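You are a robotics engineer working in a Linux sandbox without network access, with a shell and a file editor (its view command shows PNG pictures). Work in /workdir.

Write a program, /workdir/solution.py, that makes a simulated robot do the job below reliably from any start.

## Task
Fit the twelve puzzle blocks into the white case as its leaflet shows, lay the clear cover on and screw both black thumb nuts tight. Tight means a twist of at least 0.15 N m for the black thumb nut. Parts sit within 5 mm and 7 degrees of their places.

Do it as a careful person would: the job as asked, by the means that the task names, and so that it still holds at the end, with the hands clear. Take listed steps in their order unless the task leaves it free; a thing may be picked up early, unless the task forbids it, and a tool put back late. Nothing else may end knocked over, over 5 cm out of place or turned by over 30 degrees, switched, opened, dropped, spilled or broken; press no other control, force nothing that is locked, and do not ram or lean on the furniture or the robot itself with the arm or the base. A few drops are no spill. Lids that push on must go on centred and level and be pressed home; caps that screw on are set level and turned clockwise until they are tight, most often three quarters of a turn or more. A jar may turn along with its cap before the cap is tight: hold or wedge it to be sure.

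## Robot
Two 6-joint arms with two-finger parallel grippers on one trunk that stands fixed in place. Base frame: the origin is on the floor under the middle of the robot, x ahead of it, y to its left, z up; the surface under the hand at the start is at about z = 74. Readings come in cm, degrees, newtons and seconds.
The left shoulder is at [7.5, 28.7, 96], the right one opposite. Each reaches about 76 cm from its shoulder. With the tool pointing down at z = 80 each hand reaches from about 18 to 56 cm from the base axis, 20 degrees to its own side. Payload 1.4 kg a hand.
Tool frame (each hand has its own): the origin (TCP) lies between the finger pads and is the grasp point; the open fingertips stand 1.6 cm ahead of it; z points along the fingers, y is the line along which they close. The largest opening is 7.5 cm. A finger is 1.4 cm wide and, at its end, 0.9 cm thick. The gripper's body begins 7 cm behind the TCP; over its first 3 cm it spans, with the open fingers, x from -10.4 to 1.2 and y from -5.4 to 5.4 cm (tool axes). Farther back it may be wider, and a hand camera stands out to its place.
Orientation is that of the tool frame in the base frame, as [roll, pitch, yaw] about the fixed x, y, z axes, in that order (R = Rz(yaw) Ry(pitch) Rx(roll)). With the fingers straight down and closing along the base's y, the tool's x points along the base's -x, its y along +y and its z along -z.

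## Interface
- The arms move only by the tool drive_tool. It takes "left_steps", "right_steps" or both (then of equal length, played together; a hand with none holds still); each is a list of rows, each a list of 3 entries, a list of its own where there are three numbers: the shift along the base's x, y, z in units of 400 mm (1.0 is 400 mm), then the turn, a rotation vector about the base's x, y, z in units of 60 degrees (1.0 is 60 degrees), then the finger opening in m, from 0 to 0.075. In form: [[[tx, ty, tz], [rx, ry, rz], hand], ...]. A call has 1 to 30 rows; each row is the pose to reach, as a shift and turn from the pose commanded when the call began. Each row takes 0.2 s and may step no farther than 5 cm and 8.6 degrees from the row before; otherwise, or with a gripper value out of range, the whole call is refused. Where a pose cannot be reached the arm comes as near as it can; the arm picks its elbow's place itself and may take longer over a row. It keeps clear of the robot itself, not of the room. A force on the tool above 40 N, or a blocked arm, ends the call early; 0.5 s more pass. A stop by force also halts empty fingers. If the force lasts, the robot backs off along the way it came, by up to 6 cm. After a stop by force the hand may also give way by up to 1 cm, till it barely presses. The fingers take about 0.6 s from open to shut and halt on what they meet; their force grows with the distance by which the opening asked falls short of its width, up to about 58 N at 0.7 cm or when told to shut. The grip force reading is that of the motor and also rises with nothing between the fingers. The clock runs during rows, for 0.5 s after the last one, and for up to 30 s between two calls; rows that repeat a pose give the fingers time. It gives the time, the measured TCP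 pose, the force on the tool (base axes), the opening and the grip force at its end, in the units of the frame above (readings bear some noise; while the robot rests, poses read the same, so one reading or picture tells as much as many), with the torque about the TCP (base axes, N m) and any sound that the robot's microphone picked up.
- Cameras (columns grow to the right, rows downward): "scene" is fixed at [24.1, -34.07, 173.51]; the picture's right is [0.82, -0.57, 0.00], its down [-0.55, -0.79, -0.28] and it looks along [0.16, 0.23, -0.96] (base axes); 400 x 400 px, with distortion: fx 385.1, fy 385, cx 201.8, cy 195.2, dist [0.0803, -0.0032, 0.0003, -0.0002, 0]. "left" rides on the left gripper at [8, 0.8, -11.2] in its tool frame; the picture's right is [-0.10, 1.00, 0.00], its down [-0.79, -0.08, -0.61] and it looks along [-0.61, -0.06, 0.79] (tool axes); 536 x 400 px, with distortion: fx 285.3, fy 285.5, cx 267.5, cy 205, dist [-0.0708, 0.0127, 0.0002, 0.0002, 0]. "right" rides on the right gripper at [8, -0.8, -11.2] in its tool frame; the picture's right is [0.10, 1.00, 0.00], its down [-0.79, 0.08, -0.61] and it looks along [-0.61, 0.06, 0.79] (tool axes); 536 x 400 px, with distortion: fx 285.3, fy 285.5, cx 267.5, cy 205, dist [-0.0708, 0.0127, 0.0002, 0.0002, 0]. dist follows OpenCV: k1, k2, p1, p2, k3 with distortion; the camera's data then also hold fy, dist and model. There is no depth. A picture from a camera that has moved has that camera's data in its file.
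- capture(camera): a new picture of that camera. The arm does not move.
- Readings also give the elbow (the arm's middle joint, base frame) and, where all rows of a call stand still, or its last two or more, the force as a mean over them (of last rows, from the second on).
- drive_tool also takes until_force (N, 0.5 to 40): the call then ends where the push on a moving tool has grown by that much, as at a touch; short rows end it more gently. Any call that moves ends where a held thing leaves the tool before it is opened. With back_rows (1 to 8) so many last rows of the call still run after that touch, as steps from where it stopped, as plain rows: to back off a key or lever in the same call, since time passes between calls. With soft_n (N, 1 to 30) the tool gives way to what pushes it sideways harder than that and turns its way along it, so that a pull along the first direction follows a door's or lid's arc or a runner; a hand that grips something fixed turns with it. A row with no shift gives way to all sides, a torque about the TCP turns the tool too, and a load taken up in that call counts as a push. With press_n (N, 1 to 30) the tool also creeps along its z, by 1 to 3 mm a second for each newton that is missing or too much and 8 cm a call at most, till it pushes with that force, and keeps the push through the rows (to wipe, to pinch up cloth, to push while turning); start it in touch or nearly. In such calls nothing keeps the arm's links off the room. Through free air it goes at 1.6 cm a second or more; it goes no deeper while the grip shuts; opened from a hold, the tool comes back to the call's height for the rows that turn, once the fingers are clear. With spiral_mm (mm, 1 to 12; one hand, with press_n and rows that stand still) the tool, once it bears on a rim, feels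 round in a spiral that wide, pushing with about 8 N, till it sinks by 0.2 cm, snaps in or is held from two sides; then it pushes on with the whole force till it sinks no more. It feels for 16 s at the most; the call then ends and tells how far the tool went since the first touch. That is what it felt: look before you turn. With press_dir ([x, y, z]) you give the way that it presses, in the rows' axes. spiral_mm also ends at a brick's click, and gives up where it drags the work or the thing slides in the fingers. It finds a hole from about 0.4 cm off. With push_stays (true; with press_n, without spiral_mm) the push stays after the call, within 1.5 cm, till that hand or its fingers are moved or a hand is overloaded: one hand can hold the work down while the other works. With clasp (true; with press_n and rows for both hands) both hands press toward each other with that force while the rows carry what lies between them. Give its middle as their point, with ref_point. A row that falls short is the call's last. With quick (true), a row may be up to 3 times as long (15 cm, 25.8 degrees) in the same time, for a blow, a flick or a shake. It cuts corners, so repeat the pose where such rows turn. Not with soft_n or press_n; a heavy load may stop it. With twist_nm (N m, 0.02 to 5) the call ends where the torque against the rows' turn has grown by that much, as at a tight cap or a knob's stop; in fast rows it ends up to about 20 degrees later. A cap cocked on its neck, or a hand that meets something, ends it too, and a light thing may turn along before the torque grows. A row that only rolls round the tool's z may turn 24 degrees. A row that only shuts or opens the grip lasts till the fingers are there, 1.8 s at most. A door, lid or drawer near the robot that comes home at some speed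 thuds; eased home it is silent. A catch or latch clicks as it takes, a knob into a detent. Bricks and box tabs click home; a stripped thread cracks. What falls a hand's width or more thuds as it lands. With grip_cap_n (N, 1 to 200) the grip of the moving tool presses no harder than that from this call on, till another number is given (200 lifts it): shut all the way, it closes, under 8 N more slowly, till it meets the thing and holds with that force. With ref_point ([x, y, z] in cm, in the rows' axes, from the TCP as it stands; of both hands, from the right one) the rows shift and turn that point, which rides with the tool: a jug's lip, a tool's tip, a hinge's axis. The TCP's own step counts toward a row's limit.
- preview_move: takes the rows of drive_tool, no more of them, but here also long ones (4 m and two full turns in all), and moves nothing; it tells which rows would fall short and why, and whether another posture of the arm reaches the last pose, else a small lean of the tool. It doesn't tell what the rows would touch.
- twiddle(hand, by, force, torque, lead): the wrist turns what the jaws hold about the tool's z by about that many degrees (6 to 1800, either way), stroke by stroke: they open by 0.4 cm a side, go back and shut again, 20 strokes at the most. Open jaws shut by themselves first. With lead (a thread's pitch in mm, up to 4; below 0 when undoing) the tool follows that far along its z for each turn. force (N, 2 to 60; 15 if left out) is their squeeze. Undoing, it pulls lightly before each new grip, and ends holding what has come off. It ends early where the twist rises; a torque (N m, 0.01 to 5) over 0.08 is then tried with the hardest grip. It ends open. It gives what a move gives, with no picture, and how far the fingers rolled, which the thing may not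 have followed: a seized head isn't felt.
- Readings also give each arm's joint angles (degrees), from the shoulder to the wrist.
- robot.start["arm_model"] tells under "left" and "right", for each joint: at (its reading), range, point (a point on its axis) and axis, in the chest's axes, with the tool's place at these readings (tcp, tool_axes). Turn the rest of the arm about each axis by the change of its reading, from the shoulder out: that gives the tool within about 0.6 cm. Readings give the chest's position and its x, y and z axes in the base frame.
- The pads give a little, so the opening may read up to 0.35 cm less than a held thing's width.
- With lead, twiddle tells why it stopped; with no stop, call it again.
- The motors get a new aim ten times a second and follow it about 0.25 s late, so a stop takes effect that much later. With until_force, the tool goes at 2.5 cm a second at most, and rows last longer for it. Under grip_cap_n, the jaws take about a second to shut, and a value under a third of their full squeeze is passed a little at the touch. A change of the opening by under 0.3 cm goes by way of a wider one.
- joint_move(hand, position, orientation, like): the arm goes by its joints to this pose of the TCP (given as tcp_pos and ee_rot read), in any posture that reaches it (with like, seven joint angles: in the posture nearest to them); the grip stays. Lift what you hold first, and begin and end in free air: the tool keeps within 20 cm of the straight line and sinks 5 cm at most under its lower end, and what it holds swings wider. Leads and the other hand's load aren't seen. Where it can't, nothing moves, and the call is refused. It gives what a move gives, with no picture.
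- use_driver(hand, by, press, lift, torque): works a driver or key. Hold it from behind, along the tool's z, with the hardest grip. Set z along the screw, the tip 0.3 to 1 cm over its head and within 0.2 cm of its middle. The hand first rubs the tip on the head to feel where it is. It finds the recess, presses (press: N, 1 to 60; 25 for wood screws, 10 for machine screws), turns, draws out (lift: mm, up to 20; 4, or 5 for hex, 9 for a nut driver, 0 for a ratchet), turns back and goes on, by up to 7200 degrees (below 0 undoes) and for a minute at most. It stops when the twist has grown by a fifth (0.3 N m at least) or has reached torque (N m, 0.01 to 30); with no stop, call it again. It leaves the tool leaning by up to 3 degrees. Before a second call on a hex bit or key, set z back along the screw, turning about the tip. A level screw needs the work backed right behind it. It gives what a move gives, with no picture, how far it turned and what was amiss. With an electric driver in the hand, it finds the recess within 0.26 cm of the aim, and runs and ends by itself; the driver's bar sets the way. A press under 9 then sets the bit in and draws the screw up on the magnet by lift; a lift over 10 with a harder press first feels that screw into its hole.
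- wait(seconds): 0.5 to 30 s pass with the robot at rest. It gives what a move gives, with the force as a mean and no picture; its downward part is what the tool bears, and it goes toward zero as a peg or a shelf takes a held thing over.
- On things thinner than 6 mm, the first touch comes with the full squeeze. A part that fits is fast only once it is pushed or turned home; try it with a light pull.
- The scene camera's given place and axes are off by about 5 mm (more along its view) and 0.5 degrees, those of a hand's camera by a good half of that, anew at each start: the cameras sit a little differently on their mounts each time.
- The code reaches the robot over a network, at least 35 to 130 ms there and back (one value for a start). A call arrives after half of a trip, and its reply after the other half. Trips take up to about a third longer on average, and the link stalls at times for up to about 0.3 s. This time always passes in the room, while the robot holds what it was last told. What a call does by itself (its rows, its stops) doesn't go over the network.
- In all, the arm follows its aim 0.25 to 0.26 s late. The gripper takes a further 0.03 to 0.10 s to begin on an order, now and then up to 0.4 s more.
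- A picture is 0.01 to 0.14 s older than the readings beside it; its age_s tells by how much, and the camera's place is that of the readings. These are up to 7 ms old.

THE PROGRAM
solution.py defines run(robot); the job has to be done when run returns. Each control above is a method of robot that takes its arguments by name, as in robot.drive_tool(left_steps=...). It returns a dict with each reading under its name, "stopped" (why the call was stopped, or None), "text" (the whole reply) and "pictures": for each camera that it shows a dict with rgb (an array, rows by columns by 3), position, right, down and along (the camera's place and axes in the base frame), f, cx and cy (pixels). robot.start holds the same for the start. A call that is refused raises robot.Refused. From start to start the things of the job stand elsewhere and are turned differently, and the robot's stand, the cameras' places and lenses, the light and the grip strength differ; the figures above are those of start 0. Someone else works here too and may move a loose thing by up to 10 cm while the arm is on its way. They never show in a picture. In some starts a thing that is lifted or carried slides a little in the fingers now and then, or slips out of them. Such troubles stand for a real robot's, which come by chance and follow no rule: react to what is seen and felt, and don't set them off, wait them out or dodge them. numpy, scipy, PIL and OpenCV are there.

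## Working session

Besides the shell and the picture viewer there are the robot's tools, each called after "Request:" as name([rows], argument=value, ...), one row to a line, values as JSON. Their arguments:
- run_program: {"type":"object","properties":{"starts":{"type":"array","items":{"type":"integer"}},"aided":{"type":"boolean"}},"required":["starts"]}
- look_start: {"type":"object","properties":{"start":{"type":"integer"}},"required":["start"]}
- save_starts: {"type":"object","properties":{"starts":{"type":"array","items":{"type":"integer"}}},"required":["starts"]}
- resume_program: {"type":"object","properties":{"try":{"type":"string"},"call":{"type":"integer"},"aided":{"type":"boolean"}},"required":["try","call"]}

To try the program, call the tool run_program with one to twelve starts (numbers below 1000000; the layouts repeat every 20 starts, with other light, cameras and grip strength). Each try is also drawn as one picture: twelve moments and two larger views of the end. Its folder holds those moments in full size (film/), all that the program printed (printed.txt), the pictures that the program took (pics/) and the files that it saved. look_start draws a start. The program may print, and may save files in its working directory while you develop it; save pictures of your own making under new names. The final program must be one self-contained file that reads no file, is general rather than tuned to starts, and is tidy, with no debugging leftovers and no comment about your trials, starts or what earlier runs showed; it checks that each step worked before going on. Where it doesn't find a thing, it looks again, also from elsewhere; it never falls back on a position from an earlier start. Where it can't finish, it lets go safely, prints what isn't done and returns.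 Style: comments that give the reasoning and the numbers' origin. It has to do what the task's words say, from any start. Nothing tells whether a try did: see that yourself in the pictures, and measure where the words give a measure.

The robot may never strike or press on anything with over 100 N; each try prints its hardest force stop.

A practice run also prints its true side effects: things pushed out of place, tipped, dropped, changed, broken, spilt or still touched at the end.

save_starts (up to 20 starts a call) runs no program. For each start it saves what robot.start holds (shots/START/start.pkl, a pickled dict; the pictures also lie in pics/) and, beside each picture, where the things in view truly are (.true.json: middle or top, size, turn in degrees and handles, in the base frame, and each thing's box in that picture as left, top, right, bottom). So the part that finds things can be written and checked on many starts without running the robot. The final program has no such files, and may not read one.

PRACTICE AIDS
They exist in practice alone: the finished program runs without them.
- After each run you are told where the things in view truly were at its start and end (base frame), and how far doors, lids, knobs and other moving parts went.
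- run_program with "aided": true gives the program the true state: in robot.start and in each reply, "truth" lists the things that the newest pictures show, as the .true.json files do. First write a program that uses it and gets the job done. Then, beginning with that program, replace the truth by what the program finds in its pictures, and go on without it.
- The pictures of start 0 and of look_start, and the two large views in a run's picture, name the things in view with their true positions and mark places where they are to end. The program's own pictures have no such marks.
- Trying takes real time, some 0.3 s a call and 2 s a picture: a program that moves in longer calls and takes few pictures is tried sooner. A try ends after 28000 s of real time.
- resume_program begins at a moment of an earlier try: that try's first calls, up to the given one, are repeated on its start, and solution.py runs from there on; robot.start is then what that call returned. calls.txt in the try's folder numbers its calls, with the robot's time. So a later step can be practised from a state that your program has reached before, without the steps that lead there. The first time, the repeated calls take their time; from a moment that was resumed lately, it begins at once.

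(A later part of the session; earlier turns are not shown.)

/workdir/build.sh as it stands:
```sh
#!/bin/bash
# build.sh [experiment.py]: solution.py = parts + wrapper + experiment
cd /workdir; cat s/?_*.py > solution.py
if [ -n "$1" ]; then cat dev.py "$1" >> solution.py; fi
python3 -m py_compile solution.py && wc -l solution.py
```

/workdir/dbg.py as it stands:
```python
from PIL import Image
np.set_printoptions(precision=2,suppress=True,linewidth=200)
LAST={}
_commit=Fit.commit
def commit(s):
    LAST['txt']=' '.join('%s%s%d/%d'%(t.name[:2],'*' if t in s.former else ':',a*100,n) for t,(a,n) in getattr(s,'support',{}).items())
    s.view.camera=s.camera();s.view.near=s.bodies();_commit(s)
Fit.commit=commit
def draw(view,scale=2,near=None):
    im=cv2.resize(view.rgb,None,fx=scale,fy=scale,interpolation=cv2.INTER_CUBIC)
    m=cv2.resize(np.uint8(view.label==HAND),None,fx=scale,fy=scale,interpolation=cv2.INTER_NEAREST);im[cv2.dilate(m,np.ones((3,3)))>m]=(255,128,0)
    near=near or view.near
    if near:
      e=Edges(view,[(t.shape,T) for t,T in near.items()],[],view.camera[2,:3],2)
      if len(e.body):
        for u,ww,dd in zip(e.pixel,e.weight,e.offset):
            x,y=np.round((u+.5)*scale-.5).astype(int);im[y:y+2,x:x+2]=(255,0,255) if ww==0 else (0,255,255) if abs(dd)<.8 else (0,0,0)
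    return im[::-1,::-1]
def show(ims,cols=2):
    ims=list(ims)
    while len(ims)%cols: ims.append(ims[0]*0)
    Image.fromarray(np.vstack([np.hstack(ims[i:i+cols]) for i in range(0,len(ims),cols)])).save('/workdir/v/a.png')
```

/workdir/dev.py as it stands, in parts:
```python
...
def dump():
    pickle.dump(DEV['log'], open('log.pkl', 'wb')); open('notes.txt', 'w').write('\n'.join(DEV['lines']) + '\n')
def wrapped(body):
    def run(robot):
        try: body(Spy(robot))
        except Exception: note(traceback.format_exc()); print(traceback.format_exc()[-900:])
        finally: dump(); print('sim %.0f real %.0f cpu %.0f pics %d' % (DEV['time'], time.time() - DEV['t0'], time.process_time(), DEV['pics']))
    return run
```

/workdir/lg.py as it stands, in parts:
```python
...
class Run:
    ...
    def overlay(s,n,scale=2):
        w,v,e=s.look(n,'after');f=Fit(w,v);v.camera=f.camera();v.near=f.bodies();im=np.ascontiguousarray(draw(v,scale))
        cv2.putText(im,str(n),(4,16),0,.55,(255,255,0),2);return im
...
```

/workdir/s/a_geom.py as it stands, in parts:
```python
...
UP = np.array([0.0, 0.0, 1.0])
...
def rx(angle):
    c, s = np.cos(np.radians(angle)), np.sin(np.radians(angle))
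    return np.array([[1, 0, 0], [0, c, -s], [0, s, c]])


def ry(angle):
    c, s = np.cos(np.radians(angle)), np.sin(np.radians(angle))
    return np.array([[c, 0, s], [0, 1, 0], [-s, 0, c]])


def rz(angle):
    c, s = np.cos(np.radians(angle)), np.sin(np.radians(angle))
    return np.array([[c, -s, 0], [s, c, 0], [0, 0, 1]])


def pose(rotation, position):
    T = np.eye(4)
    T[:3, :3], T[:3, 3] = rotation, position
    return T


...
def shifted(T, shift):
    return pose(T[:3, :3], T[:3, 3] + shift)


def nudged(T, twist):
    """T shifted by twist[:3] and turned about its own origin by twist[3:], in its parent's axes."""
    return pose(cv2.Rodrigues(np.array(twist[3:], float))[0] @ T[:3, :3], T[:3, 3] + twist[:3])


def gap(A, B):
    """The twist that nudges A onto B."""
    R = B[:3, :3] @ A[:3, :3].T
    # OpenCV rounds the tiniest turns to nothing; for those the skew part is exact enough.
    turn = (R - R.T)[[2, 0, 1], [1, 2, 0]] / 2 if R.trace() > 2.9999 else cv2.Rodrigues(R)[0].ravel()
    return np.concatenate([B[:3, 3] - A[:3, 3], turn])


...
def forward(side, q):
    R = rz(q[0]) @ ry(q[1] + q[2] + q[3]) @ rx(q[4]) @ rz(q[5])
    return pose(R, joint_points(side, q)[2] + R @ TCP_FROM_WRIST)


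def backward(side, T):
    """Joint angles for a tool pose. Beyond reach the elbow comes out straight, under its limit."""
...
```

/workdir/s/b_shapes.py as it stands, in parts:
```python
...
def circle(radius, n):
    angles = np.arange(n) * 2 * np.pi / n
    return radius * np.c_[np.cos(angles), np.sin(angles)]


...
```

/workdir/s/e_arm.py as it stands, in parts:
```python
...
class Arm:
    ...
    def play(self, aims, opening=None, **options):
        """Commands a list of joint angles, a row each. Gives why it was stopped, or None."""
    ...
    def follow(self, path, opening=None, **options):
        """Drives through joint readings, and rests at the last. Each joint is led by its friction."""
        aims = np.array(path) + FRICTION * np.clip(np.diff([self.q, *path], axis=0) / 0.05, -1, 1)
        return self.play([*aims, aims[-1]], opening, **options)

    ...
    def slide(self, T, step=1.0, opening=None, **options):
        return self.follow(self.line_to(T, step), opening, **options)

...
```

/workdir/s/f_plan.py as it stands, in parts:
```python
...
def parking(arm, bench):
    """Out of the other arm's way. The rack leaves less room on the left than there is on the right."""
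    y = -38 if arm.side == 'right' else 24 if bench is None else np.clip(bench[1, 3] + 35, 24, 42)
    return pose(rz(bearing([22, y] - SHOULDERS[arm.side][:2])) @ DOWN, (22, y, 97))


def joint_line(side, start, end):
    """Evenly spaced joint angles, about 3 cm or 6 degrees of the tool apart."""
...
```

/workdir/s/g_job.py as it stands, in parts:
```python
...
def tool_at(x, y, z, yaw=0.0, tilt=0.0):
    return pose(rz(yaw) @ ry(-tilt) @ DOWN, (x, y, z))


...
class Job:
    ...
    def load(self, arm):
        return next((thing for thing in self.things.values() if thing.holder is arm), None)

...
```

```bash
cd /workdir; tail -n +13 runs/008_start0/notes.txt | cut -c1-170 | head -92; tail -n +13 runs/008_start10/notes.txt | head -3 | cut -c1-200
```

```text
  49.0 #30 p14 MOVE I left w 1.5 yaw 90 tilt 0 None
  80.5 #32 p15 look 15 l  0.2s I:100/37 P:100/25 Z:100/24 T:100/46 W:100/16 ca:83/24 co:100/43 fi:100/10
  82.8 #34 p16 look 16 l  0.2s I:81/75 Z:100/13 T:95/46 W:97/38 co:100/39 fi:100/13
  90.3 #40 p16 gripped 1.42
  95.8 #43 p17 look 17 l  0.2s I:100/24 P:100/23 Y:100/31 T:98/79 ca:84/424 co:100/74 se:100/15
  97.6 #45 p18 look 18 l  0.3s I:100/24 P:100/17 Y:100/32 T:100/74 ca:81/413 co:100/68 se:91/12
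 102.9 #50 p18 h 2.10 False err mm [ 1.8   0.42 -2.48] miss 2.26 F [-1.9  1.  -0.5]
 104.8 #52 p18 h 1.78 True err mm [ 0.21 -0.27  0.57] miss 0.43 F [ 0.4  0.3 -0.5]
 109.7 #57 p18 h 1.47 False err mm [-0.39  1.45 -1.68] miss 1.74 F [-1.5  1.1 -0.2]
 114.6 #62 p18 h 1.15 False err mm [ 0.83 -0.23  0.61] miss 0.94 F [-1.   0.9  0.6]
 119.5 #67 p18 h 0.83 False err mm [-1.27  1.87 -0.83] miss 2.64 F [ 1.7 -0.3 -0.3]
 119.5 #68 p19 look 19 l  0.2s I:100/24 P:100/10 Y:100/28 T:97/71 ca:78/344 co:100/71 se:81/11
 119.5 #68 p19 in hand I [-0.72 -2.51  7.28] [ 0.23  0.49 -0.  ]
 122.9 #71 p20 look 20 l  0.2s I:100/36 P:100/22 Y:100/30 T:98/76 ca:85/446 co:100/68 se:100/15
 122.9 #71 p20 PLACED I True [ 1.73 -3.2  -0.07] [ 0.58  1.14 -0.28]
 122.9 #71 p20 MOVE P left w 4.7 yaw 0 tilt 0 None
 126.1 #73 p21 look 21 l  0.1s P:100/54 Z:93/49 W:100/30 se:100/20
 128.4 #75 p22 look 22 l  0.1s P:100/62 Z:96/33 W:100/26 se:100/21
 136.1 #81 p22 gripped 4.64
 143.1 #84 p23 look 23 l  0.2s I:100/44 P:100/49 Z:100/19 ca:94/305 co:100/140 fi:97/37
 144.7 #86 p24 look 24 l  0.2s I:100/49 P:100/49 Z:100/14 ca:98/309 co:100/133 fi:100/20
 149.9 #91 p24 h 2.10 False err mm [-1.44  1.24 -0.82] miss 2.01 F [ 1.2 -1.2  0.2]
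 153.9 #95 p24 h 1.73 True err mm [-0.32  0.28 -0.01] miss 0.49 F [-0.9  1.  -0.9]
 156.9 #98 p24 h 1.35 True err mm [0.19 0.2  0.98] miss 0.39 F [-1.4  1.8  0.5]
 162.0 #103 p24 h 0.98 False err mm [-0.82 -0.14  1.27] miss 0.97 F [-0.6  0.   0.2]
 167.1 #108 p24 h 0.60 False err mm [0.9  0.28 0.14] miss 1.01 F [ 0.3 -0.5 -0.4]
 167.1 #109 p25 look 25 l  0.2s I:100/53 P:100/27 ca:97/293 co:100/127 fi:100/14
 167.1 #109 p25 in hand P [ 1.63 -0.2   5.87] [ 0.09 -0.05 -0.15]
 170.3 #112 p26 look 26 l  0.2s I:100/43 P:97/35 Z:100/17 ca:98/322 co:100/136 fi:96/33
 170.3 #112 p26 PLACED P True [ 0.94 -0.2  -0.85] [ 0.91 -0.24 -0.26]
 170.3 #112 p26 MOVE V right w 4.7 yaw 180 tilt 0 None
 179.0 #115 p27 look 27 r  0.2s P:100/21 V:100/52 Y:100/32 L:100/44 F:98/56 ca:97/133 co:100/39
 181.4 #117 p28 look 28 r  0.2s P:100/21 V:100/61 Y:100/24 L:100/44 F:98/77 ca:94/118 co:100/23
 186.1 #120 p28 gripped 4.65
 189.8 #122 p29 look 29 r  0.3s P:100/35 V:100/42 ca:99/228 co:100/135
 191.7 #124 p30 look 30 r  0.2s P:100/23 V:100/42 ca:98/229 co:97/131
 196.7 #129 p30 h 2.10 False err mm [-0.73 -1.08 -1.07] miss 1.54 F [-0.7  0.  -0.4]
 201.8 #134 p30 h 1.58 False err mm [-1.35 -0.04  0.18] miss 1.38 F [ 0.3 -0.3 -0.9]
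 206.9 #139 p30 h 1.05 False err mm [ 0.62 -0.08  0.03] miss 0.83 F [-0.5 -0.2 -0.2]
 209.2 #141 p30 h 0.52 True err mm [-0.09 -0.44  0.41] miss 0.47 F [-0.5 -0.8  0.8]
 211.5 #143 p30 h 0.00 True err mm [-0.2   0.09 -1.11] miss 0.43 F [0.8 1.  2.1]
 211.5 #144 p31 look 31 r  0.2s P:100/10 V:100/19 ca:96/247 co:97/144
 211.5 #144 p31 in hand V [-0.02  0.3  -1.15] [ 0.06 -0.12 -0.04]
 214.9 #147 p32 look 32 r  0.2s P:100/36 V:100/36 ca:100/229 co:100/121
 214.9 #147 p32 PLACED V True [ 0.82  0.53 -0.35] [-0.35  0.55  0.24]
 214.9 #147 p32 MOVE Y right w 1.5 yaw 90 tilt 22 None
 221.1 #150 p33 look 33 r  0.2s Y:100/61 L:100/59 co:100/106
 223.5 #152 p34 look 34 r  0.1s Y:100/58 L:100/63 co:100/117
 230.9 #158 p34 gripped 1.44
 233.9 #160 p35 look 35 r  0.3s I:100/59 P:96/53 V:98/66 Y:98/50 X:91/12 Z:100/25 ca:94/236 co:98/93 se:75/16
 235.8 #162 p36 look 36 r  0.3s I:100/59 P:100/52 V:100/66 Y:98/50 X:81/11 Z:100/16 ca:86/265 co:100/82 se:61/13
 239.9 #166 p36 h 2.10 True err mm [-0.18 -0.26  0.25] miss 0.42 F [-0.2 -0.6  0.4]
 244.1 #170 p36 h 1.58 True err mm [ 0.13 -0.4   0.11] miss 0.48 F [-0.6 -1.3  0.6]
 249.2 #175 p36 h 1.05 False err mm [ 0.44 -0.15  0.77] miss 0.58 F [-1.1 -1.7 -0.2]
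 254.5 #180 p36 h 0.52 False err mm [0.19 1.65 0.11] miss 1.82 F [-0.4 -0.1  0.1]
 257.7 #183 p36 h 0.00 True err mm [0.1  0.34 0.41] miss 0.38 F [-0.1 -0.2 -0.4]
 257.7 #184 p37 look 37 r  0.3s I:95/62 P:100/42 V:97/70 Y:100/45 X:100/10 Z:100/17 ca:77/327 co:100/47 se:61/13
 257.7 #184 p37 in hand Y [-1.41 -0.91  0.04] [0.08 0.08 0.12]
 261.0 #187 p38 look 38 r  0.3s I:100/57 P:95/44 V:98/63 Y:100/59 X:100/12 Z:100/18 ca:95/217 co:100/104 se:81/16
 261.0 #187 p38 PLACED Y True [-1.29 -0.99 -0.74] [-0.46  0.09 -0.59]
 261.0 #187 p38 MOVE X left w 1.5 yaw 90 tilt 42 None
 273.8 #190 p39 look 39 l  0.1s X:100/51 se:100/29
 276.1 #192 p40 look 40 l  0.1s X:100/39 se:88/52
 286.4 #201 p40 gripped 1.43
 292.1 #204 p41 look 41 l  0.4s I:100/32 P:80/26 V:100/36 Y:100/14 X:87/41 L:100/14 Z:100/18 T:0/15 ca:63/303 co:100/23 se:54/11
 294.1 #206 p42 look 42 l  0.3s I:100/33 P:76/17 V:100/33 Y:93/16 X:75/37 L:85/14 Z:100/19 ca:63/310 co:100/23 se:45/11
 300.0 #211 p42 h 2.10 False err mm [-1.04  0.62 -0.48] miss 1.39 F [0.3 0.1 0.1]
 305.1 #216 p42 h 1.58 False err mm [ 1.52 -1.33  1.71] miss 2.34 F [0.1 0.9 1.5]
 310.4 #221 p42 h 1.05 False err mm [ 3.65 -1.8   3.54] miss 4.89 F [-1.2  0.   5.1]
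 315.9 #226 p42 h 0.52 False err mm [ 4.07 -2.58  6.78] miss 6.04 F [-1.2  1.3  4. ]
 321.8 #231 p42 h 0.00 False err mm [ 4.5  -3.15  9.99] miss 7.05 F [-2.4  1.3  5.1]
 321.8 #232 p43 look 43 l  0.3s I:91/34 P:92/13 V:100/20 Y:92/14 X:77/35 L:100/14 Z:100/14 ca:61/305 co:100/15 se:50/10
 321.8 #232 p43 in hand X [ 1.21  5.27 17.02] [ 0.42 -9.37  1.48]
 325.4 #235 p44 look 44 l  0.9s I:100/31 P:50/22 V:100/33 Y:56/25 L:85/14 Z:100/19 T*100/46 ca:64/308 co:100/27 se:58/12
 325.4 #235 p44 PLACED X True [-0.12 -0.15  0.  ] [ 0.    0.   -0.01]
 325.4 #235 p44 MOVE L right w 1.5 yaw 0 tilt 32 [ 56.78 -32.49]
 337.3 #238 p45 look 45 r  0.3s L:86/66 ca:100/17 co:100/93
 339.8 #240 p46 look 46 r  0.2s L:84/59 ca:100/15 co:100/78
 347.3 #246 p46 gripped 1.40
 356.1 #249 p47 look 47 r  0.1s L:34/43 U:100/53
 362.6 #255 p48 look 48 r  0.3s L:97/67 U:98/53
 362.6 #255 p48 MOVE L right w 1.5 yaw 180 tilt 0 None
 371.7 #258 p49 look 49 r  0.2s L:100/62 F:100/41 U:98/57 N:100/10 co:100/13
 374.1 #260 p50 look 50 r  0.2s L:100/74 F:100/47 U:100/58
 380.7 #265 p50 gripped 1.41
 384.1 #267 p51 look 51 r  0.3s V:100/44 L:100/40 Z:100/14 ca:100/236 co:100/176
 385.8 #269 p52 look 52 r  0.3s V:100/45 L:100/40 Z:92/13 ca:99/243 co:100/176
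 387.1 #270 p52 h 2.10 True err mm [ 0.19 -0.01 -0.55] miss 0.29 F [ 0.3 -0.4 -1. ]
 390.1 #273 p52 h 1.75 True err mm [0.1  0.07 0.48] miss 0.21 F [-0.9  0.7 -0.6]
 395.2 #278 p52 h 1.40 False err mm [-1.89 -1.69 -1.95] miss 2.83 F [-1.6 -1.7 -1. ]
 400.1 #283 p52 h 1.04 False err mm [-1.2   0.26 -1.37] miss 1.45 F [-0.9 -0.2 -0.1]
 403.1 #286 p52 h 0.69 True err mm [-0.11  0.14 -0.26] miss 0.28 F [-0.8 -0.5  1.2]
  51.9 #30 p14 MOVE I left w 1.5 yaw 90 tilt 0 None
  85.7 #32 p15 look 15 l  1.5s I:52/25 P:8/23 X:3/29 Z:0/34 T:2/48 W:4/24 se:61/26
  85.7 #32 p15 Traceback (most recent call last):
```

```bash
cd /workdir; cat > t12.py <<'EOF'
from lg import *
def rp(o,side):
    r,p,y=o[side+'_ee_rot'];return pose(rz(y)@ry(p)@rx(r),o[side+'_tcp_pos'])
def moves(nm):
    r=Run(nm);st=pickle.load(open('shots/%d/start.pkl'%(int(nm.split('_')[1])%20),'rb'));cmd={s:rp(st,s) for s in('left','right')};q={s:backward(s,cmd[s]) for s in cmd};out=[];t=0
    for e in r.calls:
        if e['name']!='drive_tool': continue
        side='left' if 'left_steps' in e['kw'] else 'right';rows=e['kw'][side+'_steps'];a0=backward(side,cmd[side])
        Ts=[nudged(cmd[side],np.r_[np.array(a)*40,np.radians(np.array(b)*60)]) for a,b,g in rows];cmd[side]=Ts[-1]
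        q1=backward(side,rp(e['o'],side));out.append(dict(side=side,n=e['n'],a0=a0,aims=np.array([backward(side,T) for T in Ts]),q0=q[side],q1=q1,o=e['o'],dt=e['o']['time']-t));t=e['o']['time']
        for s in q: q[s]=backward(s,rp(e['o'],s))
    return out
if __name__=='__main__':
    im=np.full((600,1500,3),255,np.uint8)
    for nm in sys.argv[1:]:
      for m in moves(nm):
        if len(m['aims'])==2 and np.abs(m['aims'][0]-m['aims'][1]).max()<1e-6:
            for j in range(6):
                x=m['aims'][-1][j]-m['q0'][j];y=m['q1'][j]-m['q0'][j]
                cv2.circle(im,(int(250+500*(j%3)+x*150),int(150+300*(j//3)-y*150)),2,(255,0,0) if m['side']=='left' else (0,0,255),-1)
    for j in range(6):
        cx,cy=250+500*(j%3),150+300*(j//3);cv2.line(im,(cx-240,cy),(cx+240,cy),(0,0,0));cv2.line(im,(cx-150,cy+150),(cx+150,cy-150),(0,160,0))
        for k in range(-3,4): cv2.line(im,(cx+75*k,cy-4),(cx+75*k,cy+4),(0,0,0))
    show([im],1)
EOF
python3 t12.py 008_0 008_9
```

```text
(no output)
```

View /workdir/v/a.png

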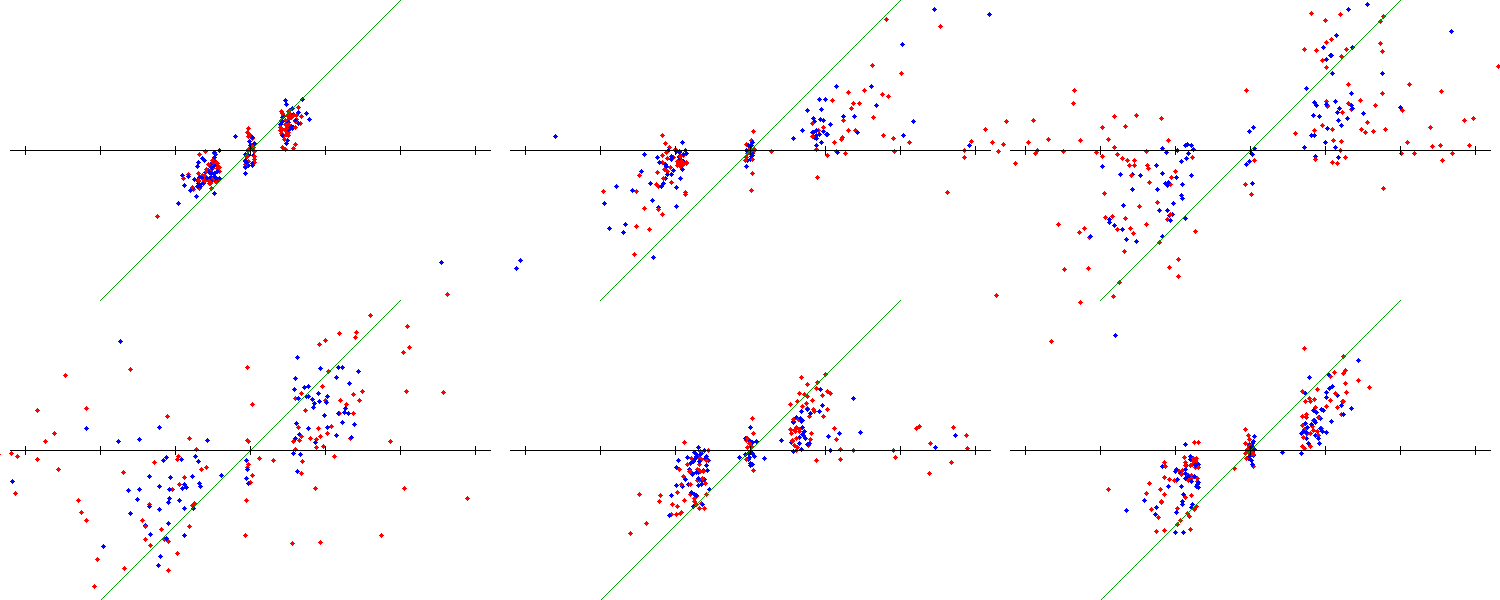

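```bash
cd /workdir; sed -n '/^def run/,$p' runs/004_start0/solution.py | head -40;  sed -n '/^def run/,$p' runs/005_start0/solution.py | head -50; cat > t13.py <<'EOF'
from t12 import *
M=moves('008_0')
for m in M:
    if 45<m['n']<68: print(m['n'],len(m['aims']),'aim-q0',m['aims'][-1]-m['q0'],'dq',m['q1']-m['q0'],'left',m['aims'][-1]-m['q1'],m['o']['left_joint angles'][:5])
EOF
python3 t13.py
```

```text
def run(robot):
    L=Arm(robot,'left');Rr=Arm(robot,'right')
    log=[]
    def cap(c):
        o=robot.capture(camera=c);log.append(o)
    L.go([30,30,98],DOWN)
    for p,R in [([50,-10,95],Rz(10)@Ry(-40)@DOWN),([60,-18,88],Rz(0)@Ry(-45)@DOWN),([60,-5,88],Rz(10)@Ry(-45)@DOWN),([60,8,88],Rz(15)@Ry(-50)@DOWN),([62,6,96],Rz(15)@Ry(-55)@DOWN),([62,-8,96],Rz(10)@Ry(-55)@DOWN),([62,-18,96],Rz(0)@Ry(-55)@DOWN),([65,-14,104],Rz(0)@Ry(-55)@DOWN),([65,2,104],Rz(10)@Ry(-55)@DOWN),([40,-10,95],Rz(10)@Ry(-20)@DOWN),([40,-14,84],Rz(0)@Ry(0)@DOWN),([36,-13,81],Rz(0)@Ry(-30)@DOWN),([41,-10,81],Rz(90)@Ry(-20)@DOWN),([41,-10,86],Rz(20)@Ry(-10)@DOWN),([57,-13,82],Rz(20)@Ry(-25)@DOWN)]:
        Rr.go(p,R);cap('right')
    pickle.dump(log,open('log.pkl','wb'))
def run(robot):
    t0=time.time()
    tr={t['name']:t for t in robot.start['truth']}
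    c=np.array(tr['puzzle case']['centre']);c[2]=74
    L=Arm(robot,'left');R=Arm(robot,'right')
    L.go(pose(DOWN,[26,40,96]))
    T0=pose(Rz(20)@Ry(-8)@DOWN,c+[1,-3,7])
    R.go(pose(T0[:3,:3],T0[:3,3]+[0,0,6]));R.go(T0);R.cap('c')
    for k in range(3):
        o=robot.wait(seconds=1);R.o=o;LOG.append(dict(kind='move',side='right',cmd=R.T,tag='wait',o={k:v for k,v in o.items() if k!='truth'}))
    R.cap('c')
    for ax in range(3):
        for i,d in enumerate([.1,.2,.3,.4,.5,.6,.5,.4,.3,.2,.1,0,-.1,-.2,0]):
            T=T0.copy();T[ax,3]+=d;R.send([T],'ax%d'%ax)
            if i in(2,5,8,11,13):R.cap('ax%d'%ax)
    for i,d in enumerate([.5,1,1.5,2,3,2.5,2,1.5,1,0]):
        R.send([pose(Rz(d)@T0[:3,:3],T0[:3,3])],'yaw')
        if i in(2,4,7,9):R.cap('yaw')
    save();print('real',time.time()-t0, t0)
46 2 aim-q0 [-0.25 -0.57  0.89 -1.04 -0.37 -0.1 ] dq [-0.12 -0.13  0.89 -0.91 -0.33 -0.13] left [-0.13 -0.44 -0.   -0.13 -0.05  0.02] [33.3, 58.1, 0.0, 61.0, 60.3]
47 2 aim-q0 [ 0.21 -0.49 -0.66  0.37  0.43  0.42] dq [ 0.1  -0.25 -0.09  0.07  0.43  0.31] left [ 0.12 -0.24 -0.57  0.3  -0.    0.12] [33.2, 57.8, 0.0, 60.9, 60.3]
48 2 aim-q0 [-0.22  0.58 -0.82  0.34 -0.48 -0.5 ] dq [-0.11 -0.01 -0.07 -0.16 -0.38 -0.21] left [-0.12  0.58 -0.75  0.5  -0.1  -0.3 ] [33.3, 57.8, 0.0, 60.8, 60.2]
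49 2 aim-q0 [ 0.22  0.79 -0.93  0.71  0.38  0.01] dq [ 0.22  0.16 -0.1   0.23  0.29  0.12] left [ 0.    0.63 -0.83  0.47  0.09 -0.11] [33.1, 58.0, 0.0, 60.7, 60.4]
50 2 aim-q0 [-0.34  0.67 -0.9  -0.03 -0.39 -0.42] dq [-0.03  0.28  0.02 -0.57 -0.3  -0.43] left [-0.31  0.39 -0.92  0.54 -0.1   0.01] [33.1, 58.3, 0.0, 60.6, 59.9]
51 2 aim-q0 [-0.31  0.14  0.51  0.16  0.38  0.63] dq [-0.17 -0.01  0.72 -0.07  0.28  0.32] left [-0.14  0.15 -0.21  0.22  0.11  0.31] [33.3, 58.3, 0.0, 61.3, 59.8]
52 2 aim-q0 [ 0.03  0.02 -0.87  0.34 -0.37 -0.  ] dq [-0.06  0.13 -0.89  0.38 -0.34  0.04] left [ 0.09 -0.1   0.02 -0.04 -0.03 -0.04] [33.4, 58.4, 0.0, 60.6, 60.1]
53 3 aim-q0 [ 0.24  0.54  0.93 -1.05  0.45 -0.18] dq [ 0.2   0.39  0.33 -0.56  0.32 -0.  ] left [ 0.05  0.15  0.6  -0.48  0.12 -0.18] [33.2, 58.8, 0.0, 60.9, 59.6]
54 2 aim-q0 [-0.28 -0.61  0.87 -0.72 -0.36 -0.35] dq [-0.21 -0.25  0.71 -0.47 -0.36 -0.21] left [-0.07 -0.37  0.16 -0.24  0.01 -0.14] [33.4, 58.5, 0.0, 61.7, 59.0]
55 2 aim-q0 [ 0.27  0.01 -0.77  0.49  0.49  0.48] dq [ 0.24  0.06 -0.07  0.02  0.36  0.14] left [ 0.03 -0.05 -0.7   0.47  0.12  0.34] [33.1, 58.5, 0.0, 61.7, 59.0]
56 2 aim-q0 [-0.31 -0.43 -1.07  0.69 -0.36  0.03] dq [-0.22 -0.3  -0.58  0.37 -0.31 -0.11] left [-0.09 -0.13 -0.48  0.32 -0.05  0.14] [33.4, 58.3, 0.0, 60.9, 59.6]
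57 2 aim-q0 [ 0.25  0.63  0.54 -0.4   0.43  0.45] dq [ 0.23  0.2   0.74 -0.51  0.26  0.13] left [ 0.02  0.43 -0.19  0.11  0.17  0.32] [33.1, 58.4, 0.0, 61.9, 58.9]
58 3 aim-q0 [-0.33  0.69 -0.61 -0.4  -0.22  0.03] dq [-0.2   0.5  -0.77 -0.09  0.02  0.01] left [-0.13  0.2   0.16 -0.31 -0.24  0.03] [33.3, 58.9, 0.0, 61.0, 58.9]
59 2 aim-q0 [ 0.21 -0.56  0.82 -0.37 -0.33  0.  ] dq [ 0.25 -0.36  0.85 -0.33 -0.26 -0.05] left [-0.04 -0.2  -0.03 -0.04 -0.07  0.05] [33.1, 58.6, 0.0, 61.8, 58.5]
60 2 aim-q0 [-0.38  0.56 -0.69  0.52  0.41  0.36] dq [-0.27  0.05 -0.01  0.11  0.33  0.14] left [-0.11  0.51 -0.68  0.41  0.09  0.23] [33.4, 58.6, 0.0, 61.8, 58.6]
61 2 aim-q0 [ 0.23  0.64 -1.02  0.57 -0.39 -0.39] dq [ 0.23 -0.03 -0.01 -0.04 -0.05 -0.17] left [-0.    0.66 -1.01  0.61 -0.34 -0.22] [33.1, 58.7, 0.0, 61.6, 58.7]
62 2 aim-q0 [-0.34  0.81 -1.32  0.81 -0.44  0.4 ] dq [-0.25  0.56 -1.27  0.9  -0.34  0.34] left [-0.09  0.25 -0.05 -0.09 -0.1   0.05] [33.3, 59.1, 0.0, 60.6, 59.4]
63 3 aim-q0 [ 0.2  -0.52  1.5  -1.45  0.48 -0.57] dq [ 0.2  -0.28  1.65 -1.55  0.33 -0.59] left [-0.   -0.24 -0.14  0.1   0.15  0.03] [33.2, 58.8, 0.0, 62.3, 57.8]
64 2 aim-q0 [-0.3   0.52 -0.8   0.6  -0.33  0.65] dq [-0.21 -0.04 -0.1   0.24 -0.39  0.39] left [-0.09  0.56 -0.7   0.35  0.05  0.26] [33.4, 58.9, 0.0, 62.0, 58.2]
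65 2 aim-q0 [ 0.25  0.73 -1.08  0.46  0.53 -0.36] dq [ 0.17  0.31 -0.79  0.14  0.38 -0.12] left [ 0.08  0.42 -0.29  0.32  0.16 -0.25] [33.2, 59.3, 0.0, 61.1, 58.5]
66 2 aim-q0 [-0.26 -0.51  0.74 -0.29 -0.32  0.37] dq [-0.19 -0.05  0.14 -0.11 -0.36  0.11] left [-0.07 -0.46  0.61 -0.17  0.03  0.27] [33.4, 59.2, 0.0, 61.2, 58.3]
67 2 aim-q0 [ 0.27 -0.55  0.88  0.33  0.51 -0.35] dq [ 0.22 -0.15  0.66  0.15  0.27 -0.19] left [ 0.05 -0.4   0.22  0.17  0.25 -0.16] [33.2, 59.0, 0.0, 62.1, 58.4]
```

```bash
cd /workdir; cat > x/e3.py <<'EOF'
def body(robot):
    job = Job(robot); rng = np.random.default_rng(1); out = []
    for a in job.arms: a.slide(parking(a, None), 3)
    for a, m in zip(job.arms, (1, -1)):
        for T in (tool_at(38, m * 0, 84, -m * 20, 0), tool_at(40, -m * 6, 84, m * 15, 15))[:1 + (m < 0)]:
            a.follow(joint_line(a.side, a.q, backward(a.side, shifted(T, 6 * UP))))
            D = np.array([.5, 1, 1.5, 1, .7, .7]) * [1, -1, -1, 1, 1, 1]
            for trial in range(12):
                for kind in range(7):
                    Tk = nudged(T, np.r_[rng.uniform(-.4, .4, 3), 0, 0, rng.uniform(-.02, .02)]); q = backward(a.side, Tk)
                    up = lambda h: backward(a.side, shifted(Tk, h * UP))
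                    if kind == 0: rows = [q + D] * 3 + [q] * 2
                    if kind == 1: rows = [q + 2 * D] * 3 + [q + D, q, q]
                    if kind == 2: rows = [q + k * D for k in (1, 1, -1, -1, .8, -.7, .6, -.5, .4, -.3, 0, 0)]
                    if kind == 3: rows = [q + 2 * D] * 3 + [q + k * D for k in (1.5, 1, .6, .3, 0, 0)]
                    if kind >= 4:
                        a.play([up(1.8) + D] * 3 + [up(1.8)] * 2); out.append((a.side, T, 10 + kind, up(1.8), a.q))
                        rows = [up(h) for h in {4: (.9, 0, 0), 5: (1.35, .9, .45, 0, 0), 6: np.r_[np.linspace(1.6, 0, 9), 0]}[kind]]
                    a.play(rows); out.append((a.side, T, kind, q, a.q))
                    if kind == 0 and trial < 4:
                        a.play([q] * 6); out.append((a.side, T, 20, q, a.q))
            a.follow(joint_line(a.side, a.q, backward(a.side, shifted(T, 6 * UP))))
        a.follow(joint_line(a.side, a.q, backward(a.side, parking(a, None))))
    pickle.dump(out, open('out.pkl', 'wb'))
run = wrapped(body)
EOF
./build.sh x/e3.py
```

```text
1648 solution.py
```

Request:
run_program(starts=[0,9])

```text
start 0: the program ran to its end; ended at 714 s after 385 calls; force stops 0; side effects: none; picture: runs/009_start0/film.png
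truly, at the start (base frame, cm): puzzle case middle [42.4, -3.0, 75.9], turned -90.0 degrees; straight puzzle block middle [34.3, 18.0, 74.9], turned -169.0 degrees; squat puzzle block middle [50.6, 23.9, 74.9], turned 44.0 degrees; branched puzzle block middle [60.0, -23.0, 74.9], turned -90.0 degrees; corner puzzle block middle [52.9, -25.6, 74.9], turned -140.0 degrees; elbow puzzle block middle [63.6, -32.2, 74.9], turned 55.0 degrees; cross puzzle block middle [67.7, 21.1, 74.9], turned -7.0 degrees; forked puzzle block middle [43.6, -26.0, 74.9], turned -97.0 degrees; zigzag puzzle block middle [57.5, 10.5, 74.9], turned 19.0 degrees; arch puzzle block middle [45.6, -36.4, 74.9], turned 175.0 degrees; hammer puzzle block middle [40.4, 16.0, 74.9], turned -91.0 degrees; stair puzzle block middle [36.2, 27.3, 74.9], turned 60.0 degrees; stepped puzzle block middle [36.7, -34.7, 74.9], turned 168.0 degrees; window cover middle [56.5, -6.0, 75.1], turned -90.0 degrees; black thumb nut middle [33.6, 10.8, 74.7], turned 175.0 degrees; black thumb nut middle [59.9, 19.2, 74.7], turned -135.0 degrees
truly, at the end (base frame, cm): puzzle case middle [42.4, -3.0, 75.9], turned -90.0 degrees; straight puzzle block middle [34.3, 18.0, 74.9], turned -169.0 degrees; squat puzzle block middle [50.6, 23.9, 74.9], turned 44.0 degrees; branched puzzle block middle [60.0, -23.0, 74.9], turned -90.0 degrees; corner puzzle block middle [52.9, -25.6, 74.9], turned -140.0 degrees; elbow puzzle block middle [63.6, -32.2, 74.9], turned 55.0 degrees; cross puzzle block middle [67.7, 21.1, 74.9], turned -7.0 degrees; forked puzzle block middle [43.6, -26.0, 74.9], turned -97.0 degrees; zigzag puzzle block middle [57.5, 10.5, 74.9], turned 19.0 degrees; arch puzzle block middle [45.6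, -36.4, 74.9], turned 175.0 degrees; hammer puzzle block middle [40.4, 16.0, 74.9], turned -91.0 degrees; stair puzzle block middle [36.2, 27.3, 74.9], turned 60.0 degrees; stepped puzzle block middle [36.7, -34.7, 74.9], turned 168.0 degrees; window cover middle [56.5, -6.0, 75.1], turned -90.0 degrees; black thumb nut middle [33.6, 10.8, 74.7], turned 175.0 degrees; black thumb nut middle [59.9, 19.2, 74.7], turned -135.0 degrees
sim 714 real 738 cpu 3 pics 2

start 9: the program ran to its end; ended at 721 s after 385 calls; force stops 0; side effects: none; picture: runs/009_start9/film.png
truly, at the start (base frame, cm): puzzle case middle [30.6, -0.4, 75.9], turned -94.0 degrees; straight puzzle block middle [44.2, 30.0, 74.9], turned 116.0 degrees; squat puzzle block middle [24.1, 26.4, 74.9], turned -78.0 degrees; branched puzzle block middle [50.6, -29.6, 74.9], turned -98.0 degrees; corner puzzle block middle [42.7, -29.9, 74.9], turned 1.0 degrees; elbow puzzle block middle [61.4, -30.3, 74.9], turned 169.0 degrees; cross puzzle block middle [40.0, 22.5, 74.9], turned 100.0 degrees; forked puzzle block middle [49.2, -19.3, 74.9], turned 46.0 degrees; zigzag puzzle block middle [31.3, 25.5, 74.9], turned 87.0 degrees; arch puzzle block middle [34.0, -28.3, 74.9], turned 163.0 degrees; hammer puzzle block middle [46.3, 14.7, 74.9], turned -76.0 degrees; stair puzzle block middle [23.6, 17.7, 74.9], turned 130.0 degrees; stepped puzzle block middle [34.8, -18.4, 74.9], turned -160.0 degrees; window cover middle [45.9, -1.9, 75.1], turned -87.0 degrees; black thumb nut middle [35.1, 17.0, 74.7], turned -94.0 degrees; black thumb nut middle [49.7, 22.4, 74.7], turned -9.0 degrees
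truly, at the end (base frame, cm): puzzle case middle [30.6, -0.4, 75.9], turned -94.0 degrees; straight puzzle block middle [44.2, 30.0, 74.9], turned 116.0 degrees; squat puzzle block middle [24.1, 26.4, 74.9], turned -78.0 degrees; branched puzzle block middle [50.6, -29.6, 74.9], turned -98.0 degrees; corner puzzle block middle [42.7, -29.9, 74.9], turned 1.0 degrees; elbow puzzle block middle [61.4, -30.3, 74.9], turned 169.0 degrees; cross puzzle block middle [40.0, 22.5, 74.9], turned 100.0 degrees; forked puzzle block middle [49.2, -19.3, 74.9], turned 46.0 degrees; zigzag puzzle block middle [31.3, 25.5, 74.9], turned 87.0 degrees; arch puzzle block middle [34.0, -28.3, 74.9], turned 163.0 degrees; hammer puzzle block middle [46.3, 14.7, 74.9], turned -76.0 degrees; stair puzzle block middle [23.6, 17.7, 74.9], turned 130.0 degrees; stepped puzzle block middle [34.8, -18.4, 74.9], turned -160.0 degrees; window cover middle [45.9, -1.9, 75.1], turned -87.0 degrees; black thumb nut middle [35.1, 17.0, 74.7], turned -94.0 degrees; black thumb nut middle [49.7, 22.4, 74.7], turned -9.0 degrees
sim 721 real 743 cpu 3 pics 2
```

```bash
cd /workdir; cat > t14.py <<'EOF'
from lg import *
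for s in 0,9:
  out=pickle.load(open(f'runs/009_start{s}/out.pkl','rb'))
  keys=list(dict.fromkeys((o[0],o[1][0,3]) for o in out))
  for key in keys:
    print(s,key)
    for kind in (0,1,2,3,4,5,6,14):
        R=[o for o in out if (o[0],o[1][0,3])==key and (o[2]==kind or kind==14 and 14<=o[2]<20)]
        E=np.array([o[4]-o[3] for o in R]);az=rz(R[0][3][0])
        C=np.array([gap(forward(o[0],o[3]),forward(o[0],o[4]))[:3]@az*10 for o in R])
        print(' ',kind,E.mean(0),E.std(0),'mm',C.mean(0).round(1),C.std(0).round(1))
    print('  creep',np.array([b[4]-a[4] for a,b in zip(out,out[1:]) if b[2]==20 and (b[0],b[1][0,3])==key]).mean(0))
EOF
python3 t14.py | sed 's/  */ /g'
```

```text
0 ('left', np.float64(38.0))
 0 [ 0.16 -0.43 -0.05 0.04 0.22 0.19] [0.1 0.15 0.42 0.33 0.09 0.17] mm [0.9 0.7 3.4] [0.6 0.8 1.4]
 1 [ 0.25 -0.76 0.32 -0.15 0.2 0.2 ] [0.09 0.26 0.43 0.32 0.09 0.11] mm [0.6 1.5 4.3] [0.6 0.7 0.7]
 2 [ 0.02 -0.14 0.3 -0.06 0.08 0.02] [0.09 0.17 0.32 0.23 0.07 0.07] mm [-0.9 -0. -0.1] [0.5 0.7 1. ]
 3 [ 0.24 -0.53 0.21 0.01 0.29 0.27] [0.1 0.22 0.4 0.23 0.09 0.09] mm [0. 1.2 3.2] [0.9 0.7 0.7]
 4 [ 0.23 -0.65 0.24 -0.01 0.25 0.1 ] [0.1 0.17 0.3 0.25 0.06 0.1 ] mm [0.2 1.1 3.9] [0.5 0.8 0.6]
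 5 [ 0.16 -0.62 0.26 -0.06 0.22 0.1 ] [0.05 0.18 0.34 0.26 0.11 0.11] mm [0.3 0.7 3.6] [0.5 0.5 0.9]
 6 [ 0.1 -0.6 0.3 -0.1 0.19 0.01] [0.08 0.15 0.35 0.22 0.07 0.11] mm [0.2 0.3 3.3] [0.6 0.6 1. ]
 14 [ 0.2 -0.57 0.33 -0.19 0.23 0.13] [0.12 0.29 0.51 0.26 0.08 0.11] mm [0.2 1. 2.9] [1. 1. 1.2]
 creep [ 0.02 0. -0.01 -0.01 -0.03 -0.01]
0 ('right', np.float64(38.0))
 0 [ 0.14 -0.35 0.02 -0.03 0.17 0.25] [0.07 0.18 0.25 0.2 0.09 0.14] mm [0.8 0.7 2.4] [0.5 0.7 1.3]
 1 [ 0.2 -0.5 0.08 -0.02 0.26 0.25] [0.08 0.26 0.46 0.27 0.1 0.12] mm [0.7 0.9 3.3] [1. 0.7 1.6]
 2 [0.02 0. 0.07 0.03 0.05 0.03] [0.08 0.16 0.31 0.21 0.08 0.14] mm [-0.5 0.1 -0.3] [0.7 0.6 1.2]
 3 [ 0.2 -0.4 -0.02 0.04 0.33 0.3 ] [0.07 0.19 0.45 0.32 0.13 0.13] mm [0.7 0.8 2.9] [0.6 0.4 1. ]
 4 [ 0.13 -0.45 -0.07 0.09 0.2 0.19] [0.08 0.19 0.32 0.23 0.07 0.1 ] mm [0.9 0.6 3.5] [0.6 0.6 0.8]
 5 [ 0.12 -0.46 -0.1 0.07 0.18 0.22] [0.08 0.23 0.41 0.29 0.06 0.15] mm [1.2 0.5 3.7] [0.6 0.6 0.5]
 6 [ 0.1 -0.4 -0.13 0.14 0.21 0.2 ] [0.05 0.12 0.24 0.16 0.06 0.12] mm [0.9 0.3 3.5] [0.7 0.4 0.7]
 14 [ 0.12 -0.36 0.03 -0.07 0.19 0.24] [0.09 0.21 0.4 0.27 0.08 0.13] mm [0.8 0.5 2.4] [0.8 0.7 1.3]
 creep [-0.01 0.04 -0.06 0.06 -0.02 -0.01]
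0 ('right', np.float64(40.0))
 0 [ 0.16 -0.34 -0.04 0.02 0.18 0.24] [0.1 0.22 0.54 0.31 0.1 0.12] mm [1. 1. 3.] [1.1 0.7 1.8]
 1 [ 0.18 -0.54 0.04 0.02 0.24 0.17] [0.13 0.34 0.54 0.34 0.08 0.1 ] mm [1. 0.9 4.3] [0.8 1.1 1.1]
 2 [-0.05 0.03 0.19 -0.06 -0. 0.04] [0.06 0.2 0.3 0.21 0.07 0.13] mm [-0.6 -0.4 -1. ] [0.5 0.5 1.1]
 3 [ 0.2 -0.44 0.07 0.03 0.42 0.35] [0.05 0.18 0.29 0.18 0.1 0.11] mm [0.7 0.6 3.3] [0.5 0.4 0.7]
 4 [ 0.15 -0.48 0.09 0. 0.22 0.18] [0.07 0.19 0.43 0.32 0.11 0.12] mm [0.7 0.7 3.6] [0.6 0.7 1.3]
 5 [ 0.18 -0.43 0.06 0.01 0.21 0.21] [0.05 0.29 0.51 0.39 0.07 0.14] mm [0.7 1. 3.3] [0.5 0.4 1. ]
 6 [ 0.13 -0.39 -0.06 0.09 0.17 0.13] [0.07 0.16 0.39 0.32 0.07 0.13] mm [0.8 0.7 3.5] [0.6 0.5 1. ]
 14 [ 0.18 -0.35 0.03 -0.02 0.2 0.21] [0.09 0.27 0.56 0.35 0.1 0.14] mm [0.7 1.1 2.8] [0.9 0.8 1.8]
 creep [-0. -0.02 0.05 -0.03 -0. -0. ]
9 ('left', np.float64(38.0))
 0 [ 0.16 -0.4 -0.09 0.11 0.22 0.13] [0.09 0.3 0.52 0.25 0.09 0.12] mm [0.8 0.7 3.4] [1. 0.7 1.1]
 1 [ 0.2 -0.63 0.13 0.04 0.22 0.15] [0.1 0.34 0.45 0.31 0.06 0.13] mm [0.5 1. 4.2] [0.7 0.7 1.3]
 2 [ 0.03 0.13 -0.19 0.34 -0.02 -0.05] [0.1 0.23 0.29 0.22 0.08 0.09] mm [-0.8 0.2 -0. ] [0.4 0.7 1. ]
 3 [ 0.16 -0.45 -0. 0.01 0.2 0.16] [0.07 0.21 0.35 0.21 0.08 0.16] mm [0.9 0.7 3.3] [0.6 0.6 0.7]
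 4 [ 0.15 -0.35 -0.19 0.21 0.24 0.13] [0.1 0.19 0.36 0.21 0.1 0.17] mm [0.8 0.6 3.5] [0.6 0.7 0.6]
 5 [ 0.14 -0.34 -0.34 0.27 0.24 0.15] [0.09 0.16 0.28 0.21 0.1 0.14] mm [1.2 0.4 4. ] [0.3 0.6 0.5]
 6 [ 0.13 -0.28 -0.29 0.33 0.26 0.05] [0.04 0.16 0.26 0.18 0.08 0.13] mm [0.6 0.3 3.4] [0.5 0.3 0.8]
 14 [ 0.19 -0.26 -0.2 0.14 0.26 0.18] [0.09 0.28 0.49 0.28 0.1 0.16] mm [0.7 0.8 2.8] [1. 0.6 1.6]
 creep [-0.02 -0. 0.02 -0.01 -0.05 -0.02]
9 ('right', np.float64(38.0))
 0 [ 0.22 -0.23 -0.2 0.15 0.16 0.16] [0.14 0.21 0.32 0.2 0.12 0.14] mm [0.8 1.3 2.5] [0.7 1. 1. ]
 1 [ 0.22 -0.27 -0.29 0.14 0.2 0.16] [0.09 0.21 0.3 0.2 0.14 0.11] mm [1.4 1.2 3.1] [0.5 0.7 0.9]
 2 [ 0.01 0.13 -0.12 0.14 -0. 0.02] [0.07 0.2 0.35 0.18 0.07 0.1 ] mm [-0.3 0.1 -0.4] [0.7 0.5 0.8]
 3 [ 0.2 -0.37 -0.05 0.05 0.28 0.26] [0.11 0.19 0.22 0.15 0.15 0.17] mm [0.8 0.9 2.9] [0.3 0.6 0.8]
 4 [ 0.18 -0.12 -0.61 0.43 0.22 0.2 ] [0.06 0.17 0.37 0.34 0.14 0.17] mm [1.4 0.9 3.4] [0.5 0.5 0.9]
 5 [ 0.18 -0.29 -0.34 0.32 0.18 0.16] [0.08 0.19 0.37 0.24 0.11 0.11] mm [0.9 1. 3.5] [0.6 0.8 0.6]
 6 [ 0.11 -0.34 -0.17 0.23 0.14 0.17] [0.05 0.19 0.4 0.29 0.12 0.11] mm [0.6 0.5 3.2] [0.5 0.4 0.6]
 14 [ 0.17 -0.21 -0.33 0.14 0.19 0.2 ] [0.11 0.25 0.41 0.3 0.13 0.14] mm [1.3 0.9 2.8] [0.8 0.8 1.5]
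 creep [ 0. -0. 0.03 -0.02 0.02 0. ]
9 ('right', np.float64(40.0))
 0 [ 0.19 -0.45 0.21 -0.11 0.17 0.17] [0.12 0.27 0.5 0.34 0.12 0.14] mm [0.5 1.2 2.8] [0.7 1. 0.9]
 1 [ 0.27 -0.3 -0.26 0.14 0.21 0.25] [0.11 0.31 0.5 0.4 0.14 0.16] mm [1.4 1.8 3.7] [0.6 0.9 1.6]
 2 [-0.03 0.09 -0.07 0.14 -0.04 -0.06] [0.06 0.22 0.3 0.23 0.09 0.09] mm [-0.5 -0.1 -0.4] [0.5 0.5 1.4]
 3 [ 0.16 -0.51 0.22 -0.1 0.14 0.12] [0.1 0.24 0.44 0.34 0.1 0.22] mm [0.5 1.1 3.2] [0.5 0.8 1.1]
 4 [ 0.13 -0.34 -0.13 0.15 0.24 0.14] [0.09 0.19 0.4 0.29 0.09 0.16] mm [0.8 0.5 3.4] [0.5 0.7 0.9]
 5 [ 0.1 -0.48 0.05 0. 0.15 0.11] [0.1 0.25 0.52 0.34 0.14 0.16] mm [0.8 0.4 3.7] [0.6 0.9 0.5]
 6 [ 0.12 -0.43 0.16 -0.03 0.19 0.12] [0.04 0.13 0.27 0.22 0.09 0.07] mm [0.3 0.5 2.8] [0.4 0.3 0.8]
 14 [ 0.14 -0.38 0.05 -0.08 0.19 0.16] [0.11 0.29 0.58 0.38 0.12 0.16] mm [0.9 0.7 3. ] [0.9 0.9 2.1]
 creep [ 0.01 0.01 -0. 0. 0.03 0.01]
```

```bash
cd /workdir; grep -E "MOVE|PLACED|in hand" runs/008_start9/notes.txt | cut -c1-110; grep -A14 "MOVE X" runs/008_start9/notes.txt | cut -c1-130; python3 - <<'EOF'
from lg import *
r=Run('008_0');r9=Run('008_9');r10=Run('008_10')
show([r.overlay(42,1),r.overlay(47,1),r10.overlay(15,1),r9.overlay(42,1),r9.overlay(43,1),r9.overlay(44,1)],3)
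EOF
```

```text
  50.0 #30 p14 MOVE I left w 1.5 yaw 90 tilt 0 None
 115.3 #60 p19 in hand I [ 0.47 -1.46 10.79] [0.1  0.28 0.16]
 119.4 #63 p20 PLACED I True [ 1.36 -1.45 -0.37] [0.31 0.65 0.13]
 119.4 #63 p20 MOVE P left w 4.7 yaw 0 tilt 0 None
 163.4 #101 p25 in hand P [-1.18  1.05 15.55] [ 0.11 -0.33  0.13]
 167.2 #104 p26 PLACED P True [-0.33 -4.83 -0.44] [ 0.92 -0.95  0.96]
 167.2 #104 p26 MOVE V right w 4.7 yaw 90 tilt -12 None
 214.9 #140 p31 in hand V [ 1.78 -1.95  7.98] [-0.45  0.29  0.25]
 218.5 #143 p32 PLACED V True [-1.67 -2.07 -0.72] [-0.52  0.6  -1.15]
 218.5 #143 p32 MOVE Y right w 1.5 yaw 90 tilt 12 None
 267.8 #184 p37 in hand Y [ 0.02 -0.91  0.29] [ 0.01 -0.05  0.4 ]
 271.5 #187 p38 PLACED Y True [ 0.33 -0.9  -0.76] [-0.93  0.56  0.59]
 271.5 #187 p38 MOVE X left w 1.5 yaw 0 tilt 12 None
 323.1 #225 p43 in hand X [-0.19 -2.61  7.59] [-0.33 -0.27 -0.32]
 327.1 #228 p44 PLACED X False [0.01 0.01 0.  ] [0.   0.   0.01]
 327.1 #228 p44 MOVE L right w 3.1 yaw 180 tilt 22 None
 271.5 #187 p38 MOVE X left w 1.5 yaw 0 tilt 12 None
 282.9 #191 p39 look 39 l  0.3s X:100/52 Z:94/70 W:97/39 ca:90/52 co:100/20 fi:100/22 se:93/15
 285.4 #193 p40 look 40 l  0.2s X:90/42 Z:92/78 W:97/42 ca:97/34 co:100/13 fi:100/29
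 293.1 #199 p40 gripped 1.42
 297.6 #201 p41 look 41 l  0.4s I:97/44 P:96/25 V:100/47 Y:88/26 X:80/30 F:100/11 T:100/27 N:100/41 ca:75/339 co:100/55 fi:72/18 s
 299.5 #203 p42 look 42 l  0.3s I:100/45 P:90/22 V:97/37 Y:100/11 X:96/31 T:100/26 N:100/42 ca:72/348 co:100/50 fi:72/18 se:100/28
 301.1 #204 p42 h 2.10 True err mm [0.09 0.22 0.26] miss 0.21 F [ 0.2  0.5 -0.2]
 306.3 #209 p42 h 1.58 False err mm [ 1.33 -0.42  1.14] miss 1.45 F [ 0.1  0.1 -0.1]
 311.7 #214 p42 h 1.05 False err mm [ 0.94 -0.57  4.23] miss 1.91 F [-0.6 -0.9  6.8]
 317.3 #219 p42 h 0.52 False err mm [ 0.14 -2.21  5.94] miss 3.09 F [-1.6  0.4  5.3]
 323.1 #224 p42 h 0.00 False err mm [ 0.05 -1.25  6.4 ] miss 2.66 F [-0.1  0.2  6. ]
 323.1 #225 p43 look 43 l  0.4s I:100/47 P:84/25 V:97/38 Y:83/12 X:22/31 T:100/27 N:100/42 ca:71/353 co:100/35 fi:68/16 se:84/26
 323.1 #225 p43 in hand X [-0.19 -2.61  7.59] [-0.33 -0.27 -0.32]
 327.1 #228 p44 look 44 l  0.3s I:100/42 P:80/21 V:100/34 Y:66/21 X:8/37 T:100/27 N:100/41 ca:74/336 co:98/59 fi:66/18 se:100/26
 327.1 #228 p44 PLACED X False [0.01 0.01 0.  ] [0.   0.   0.01]
```

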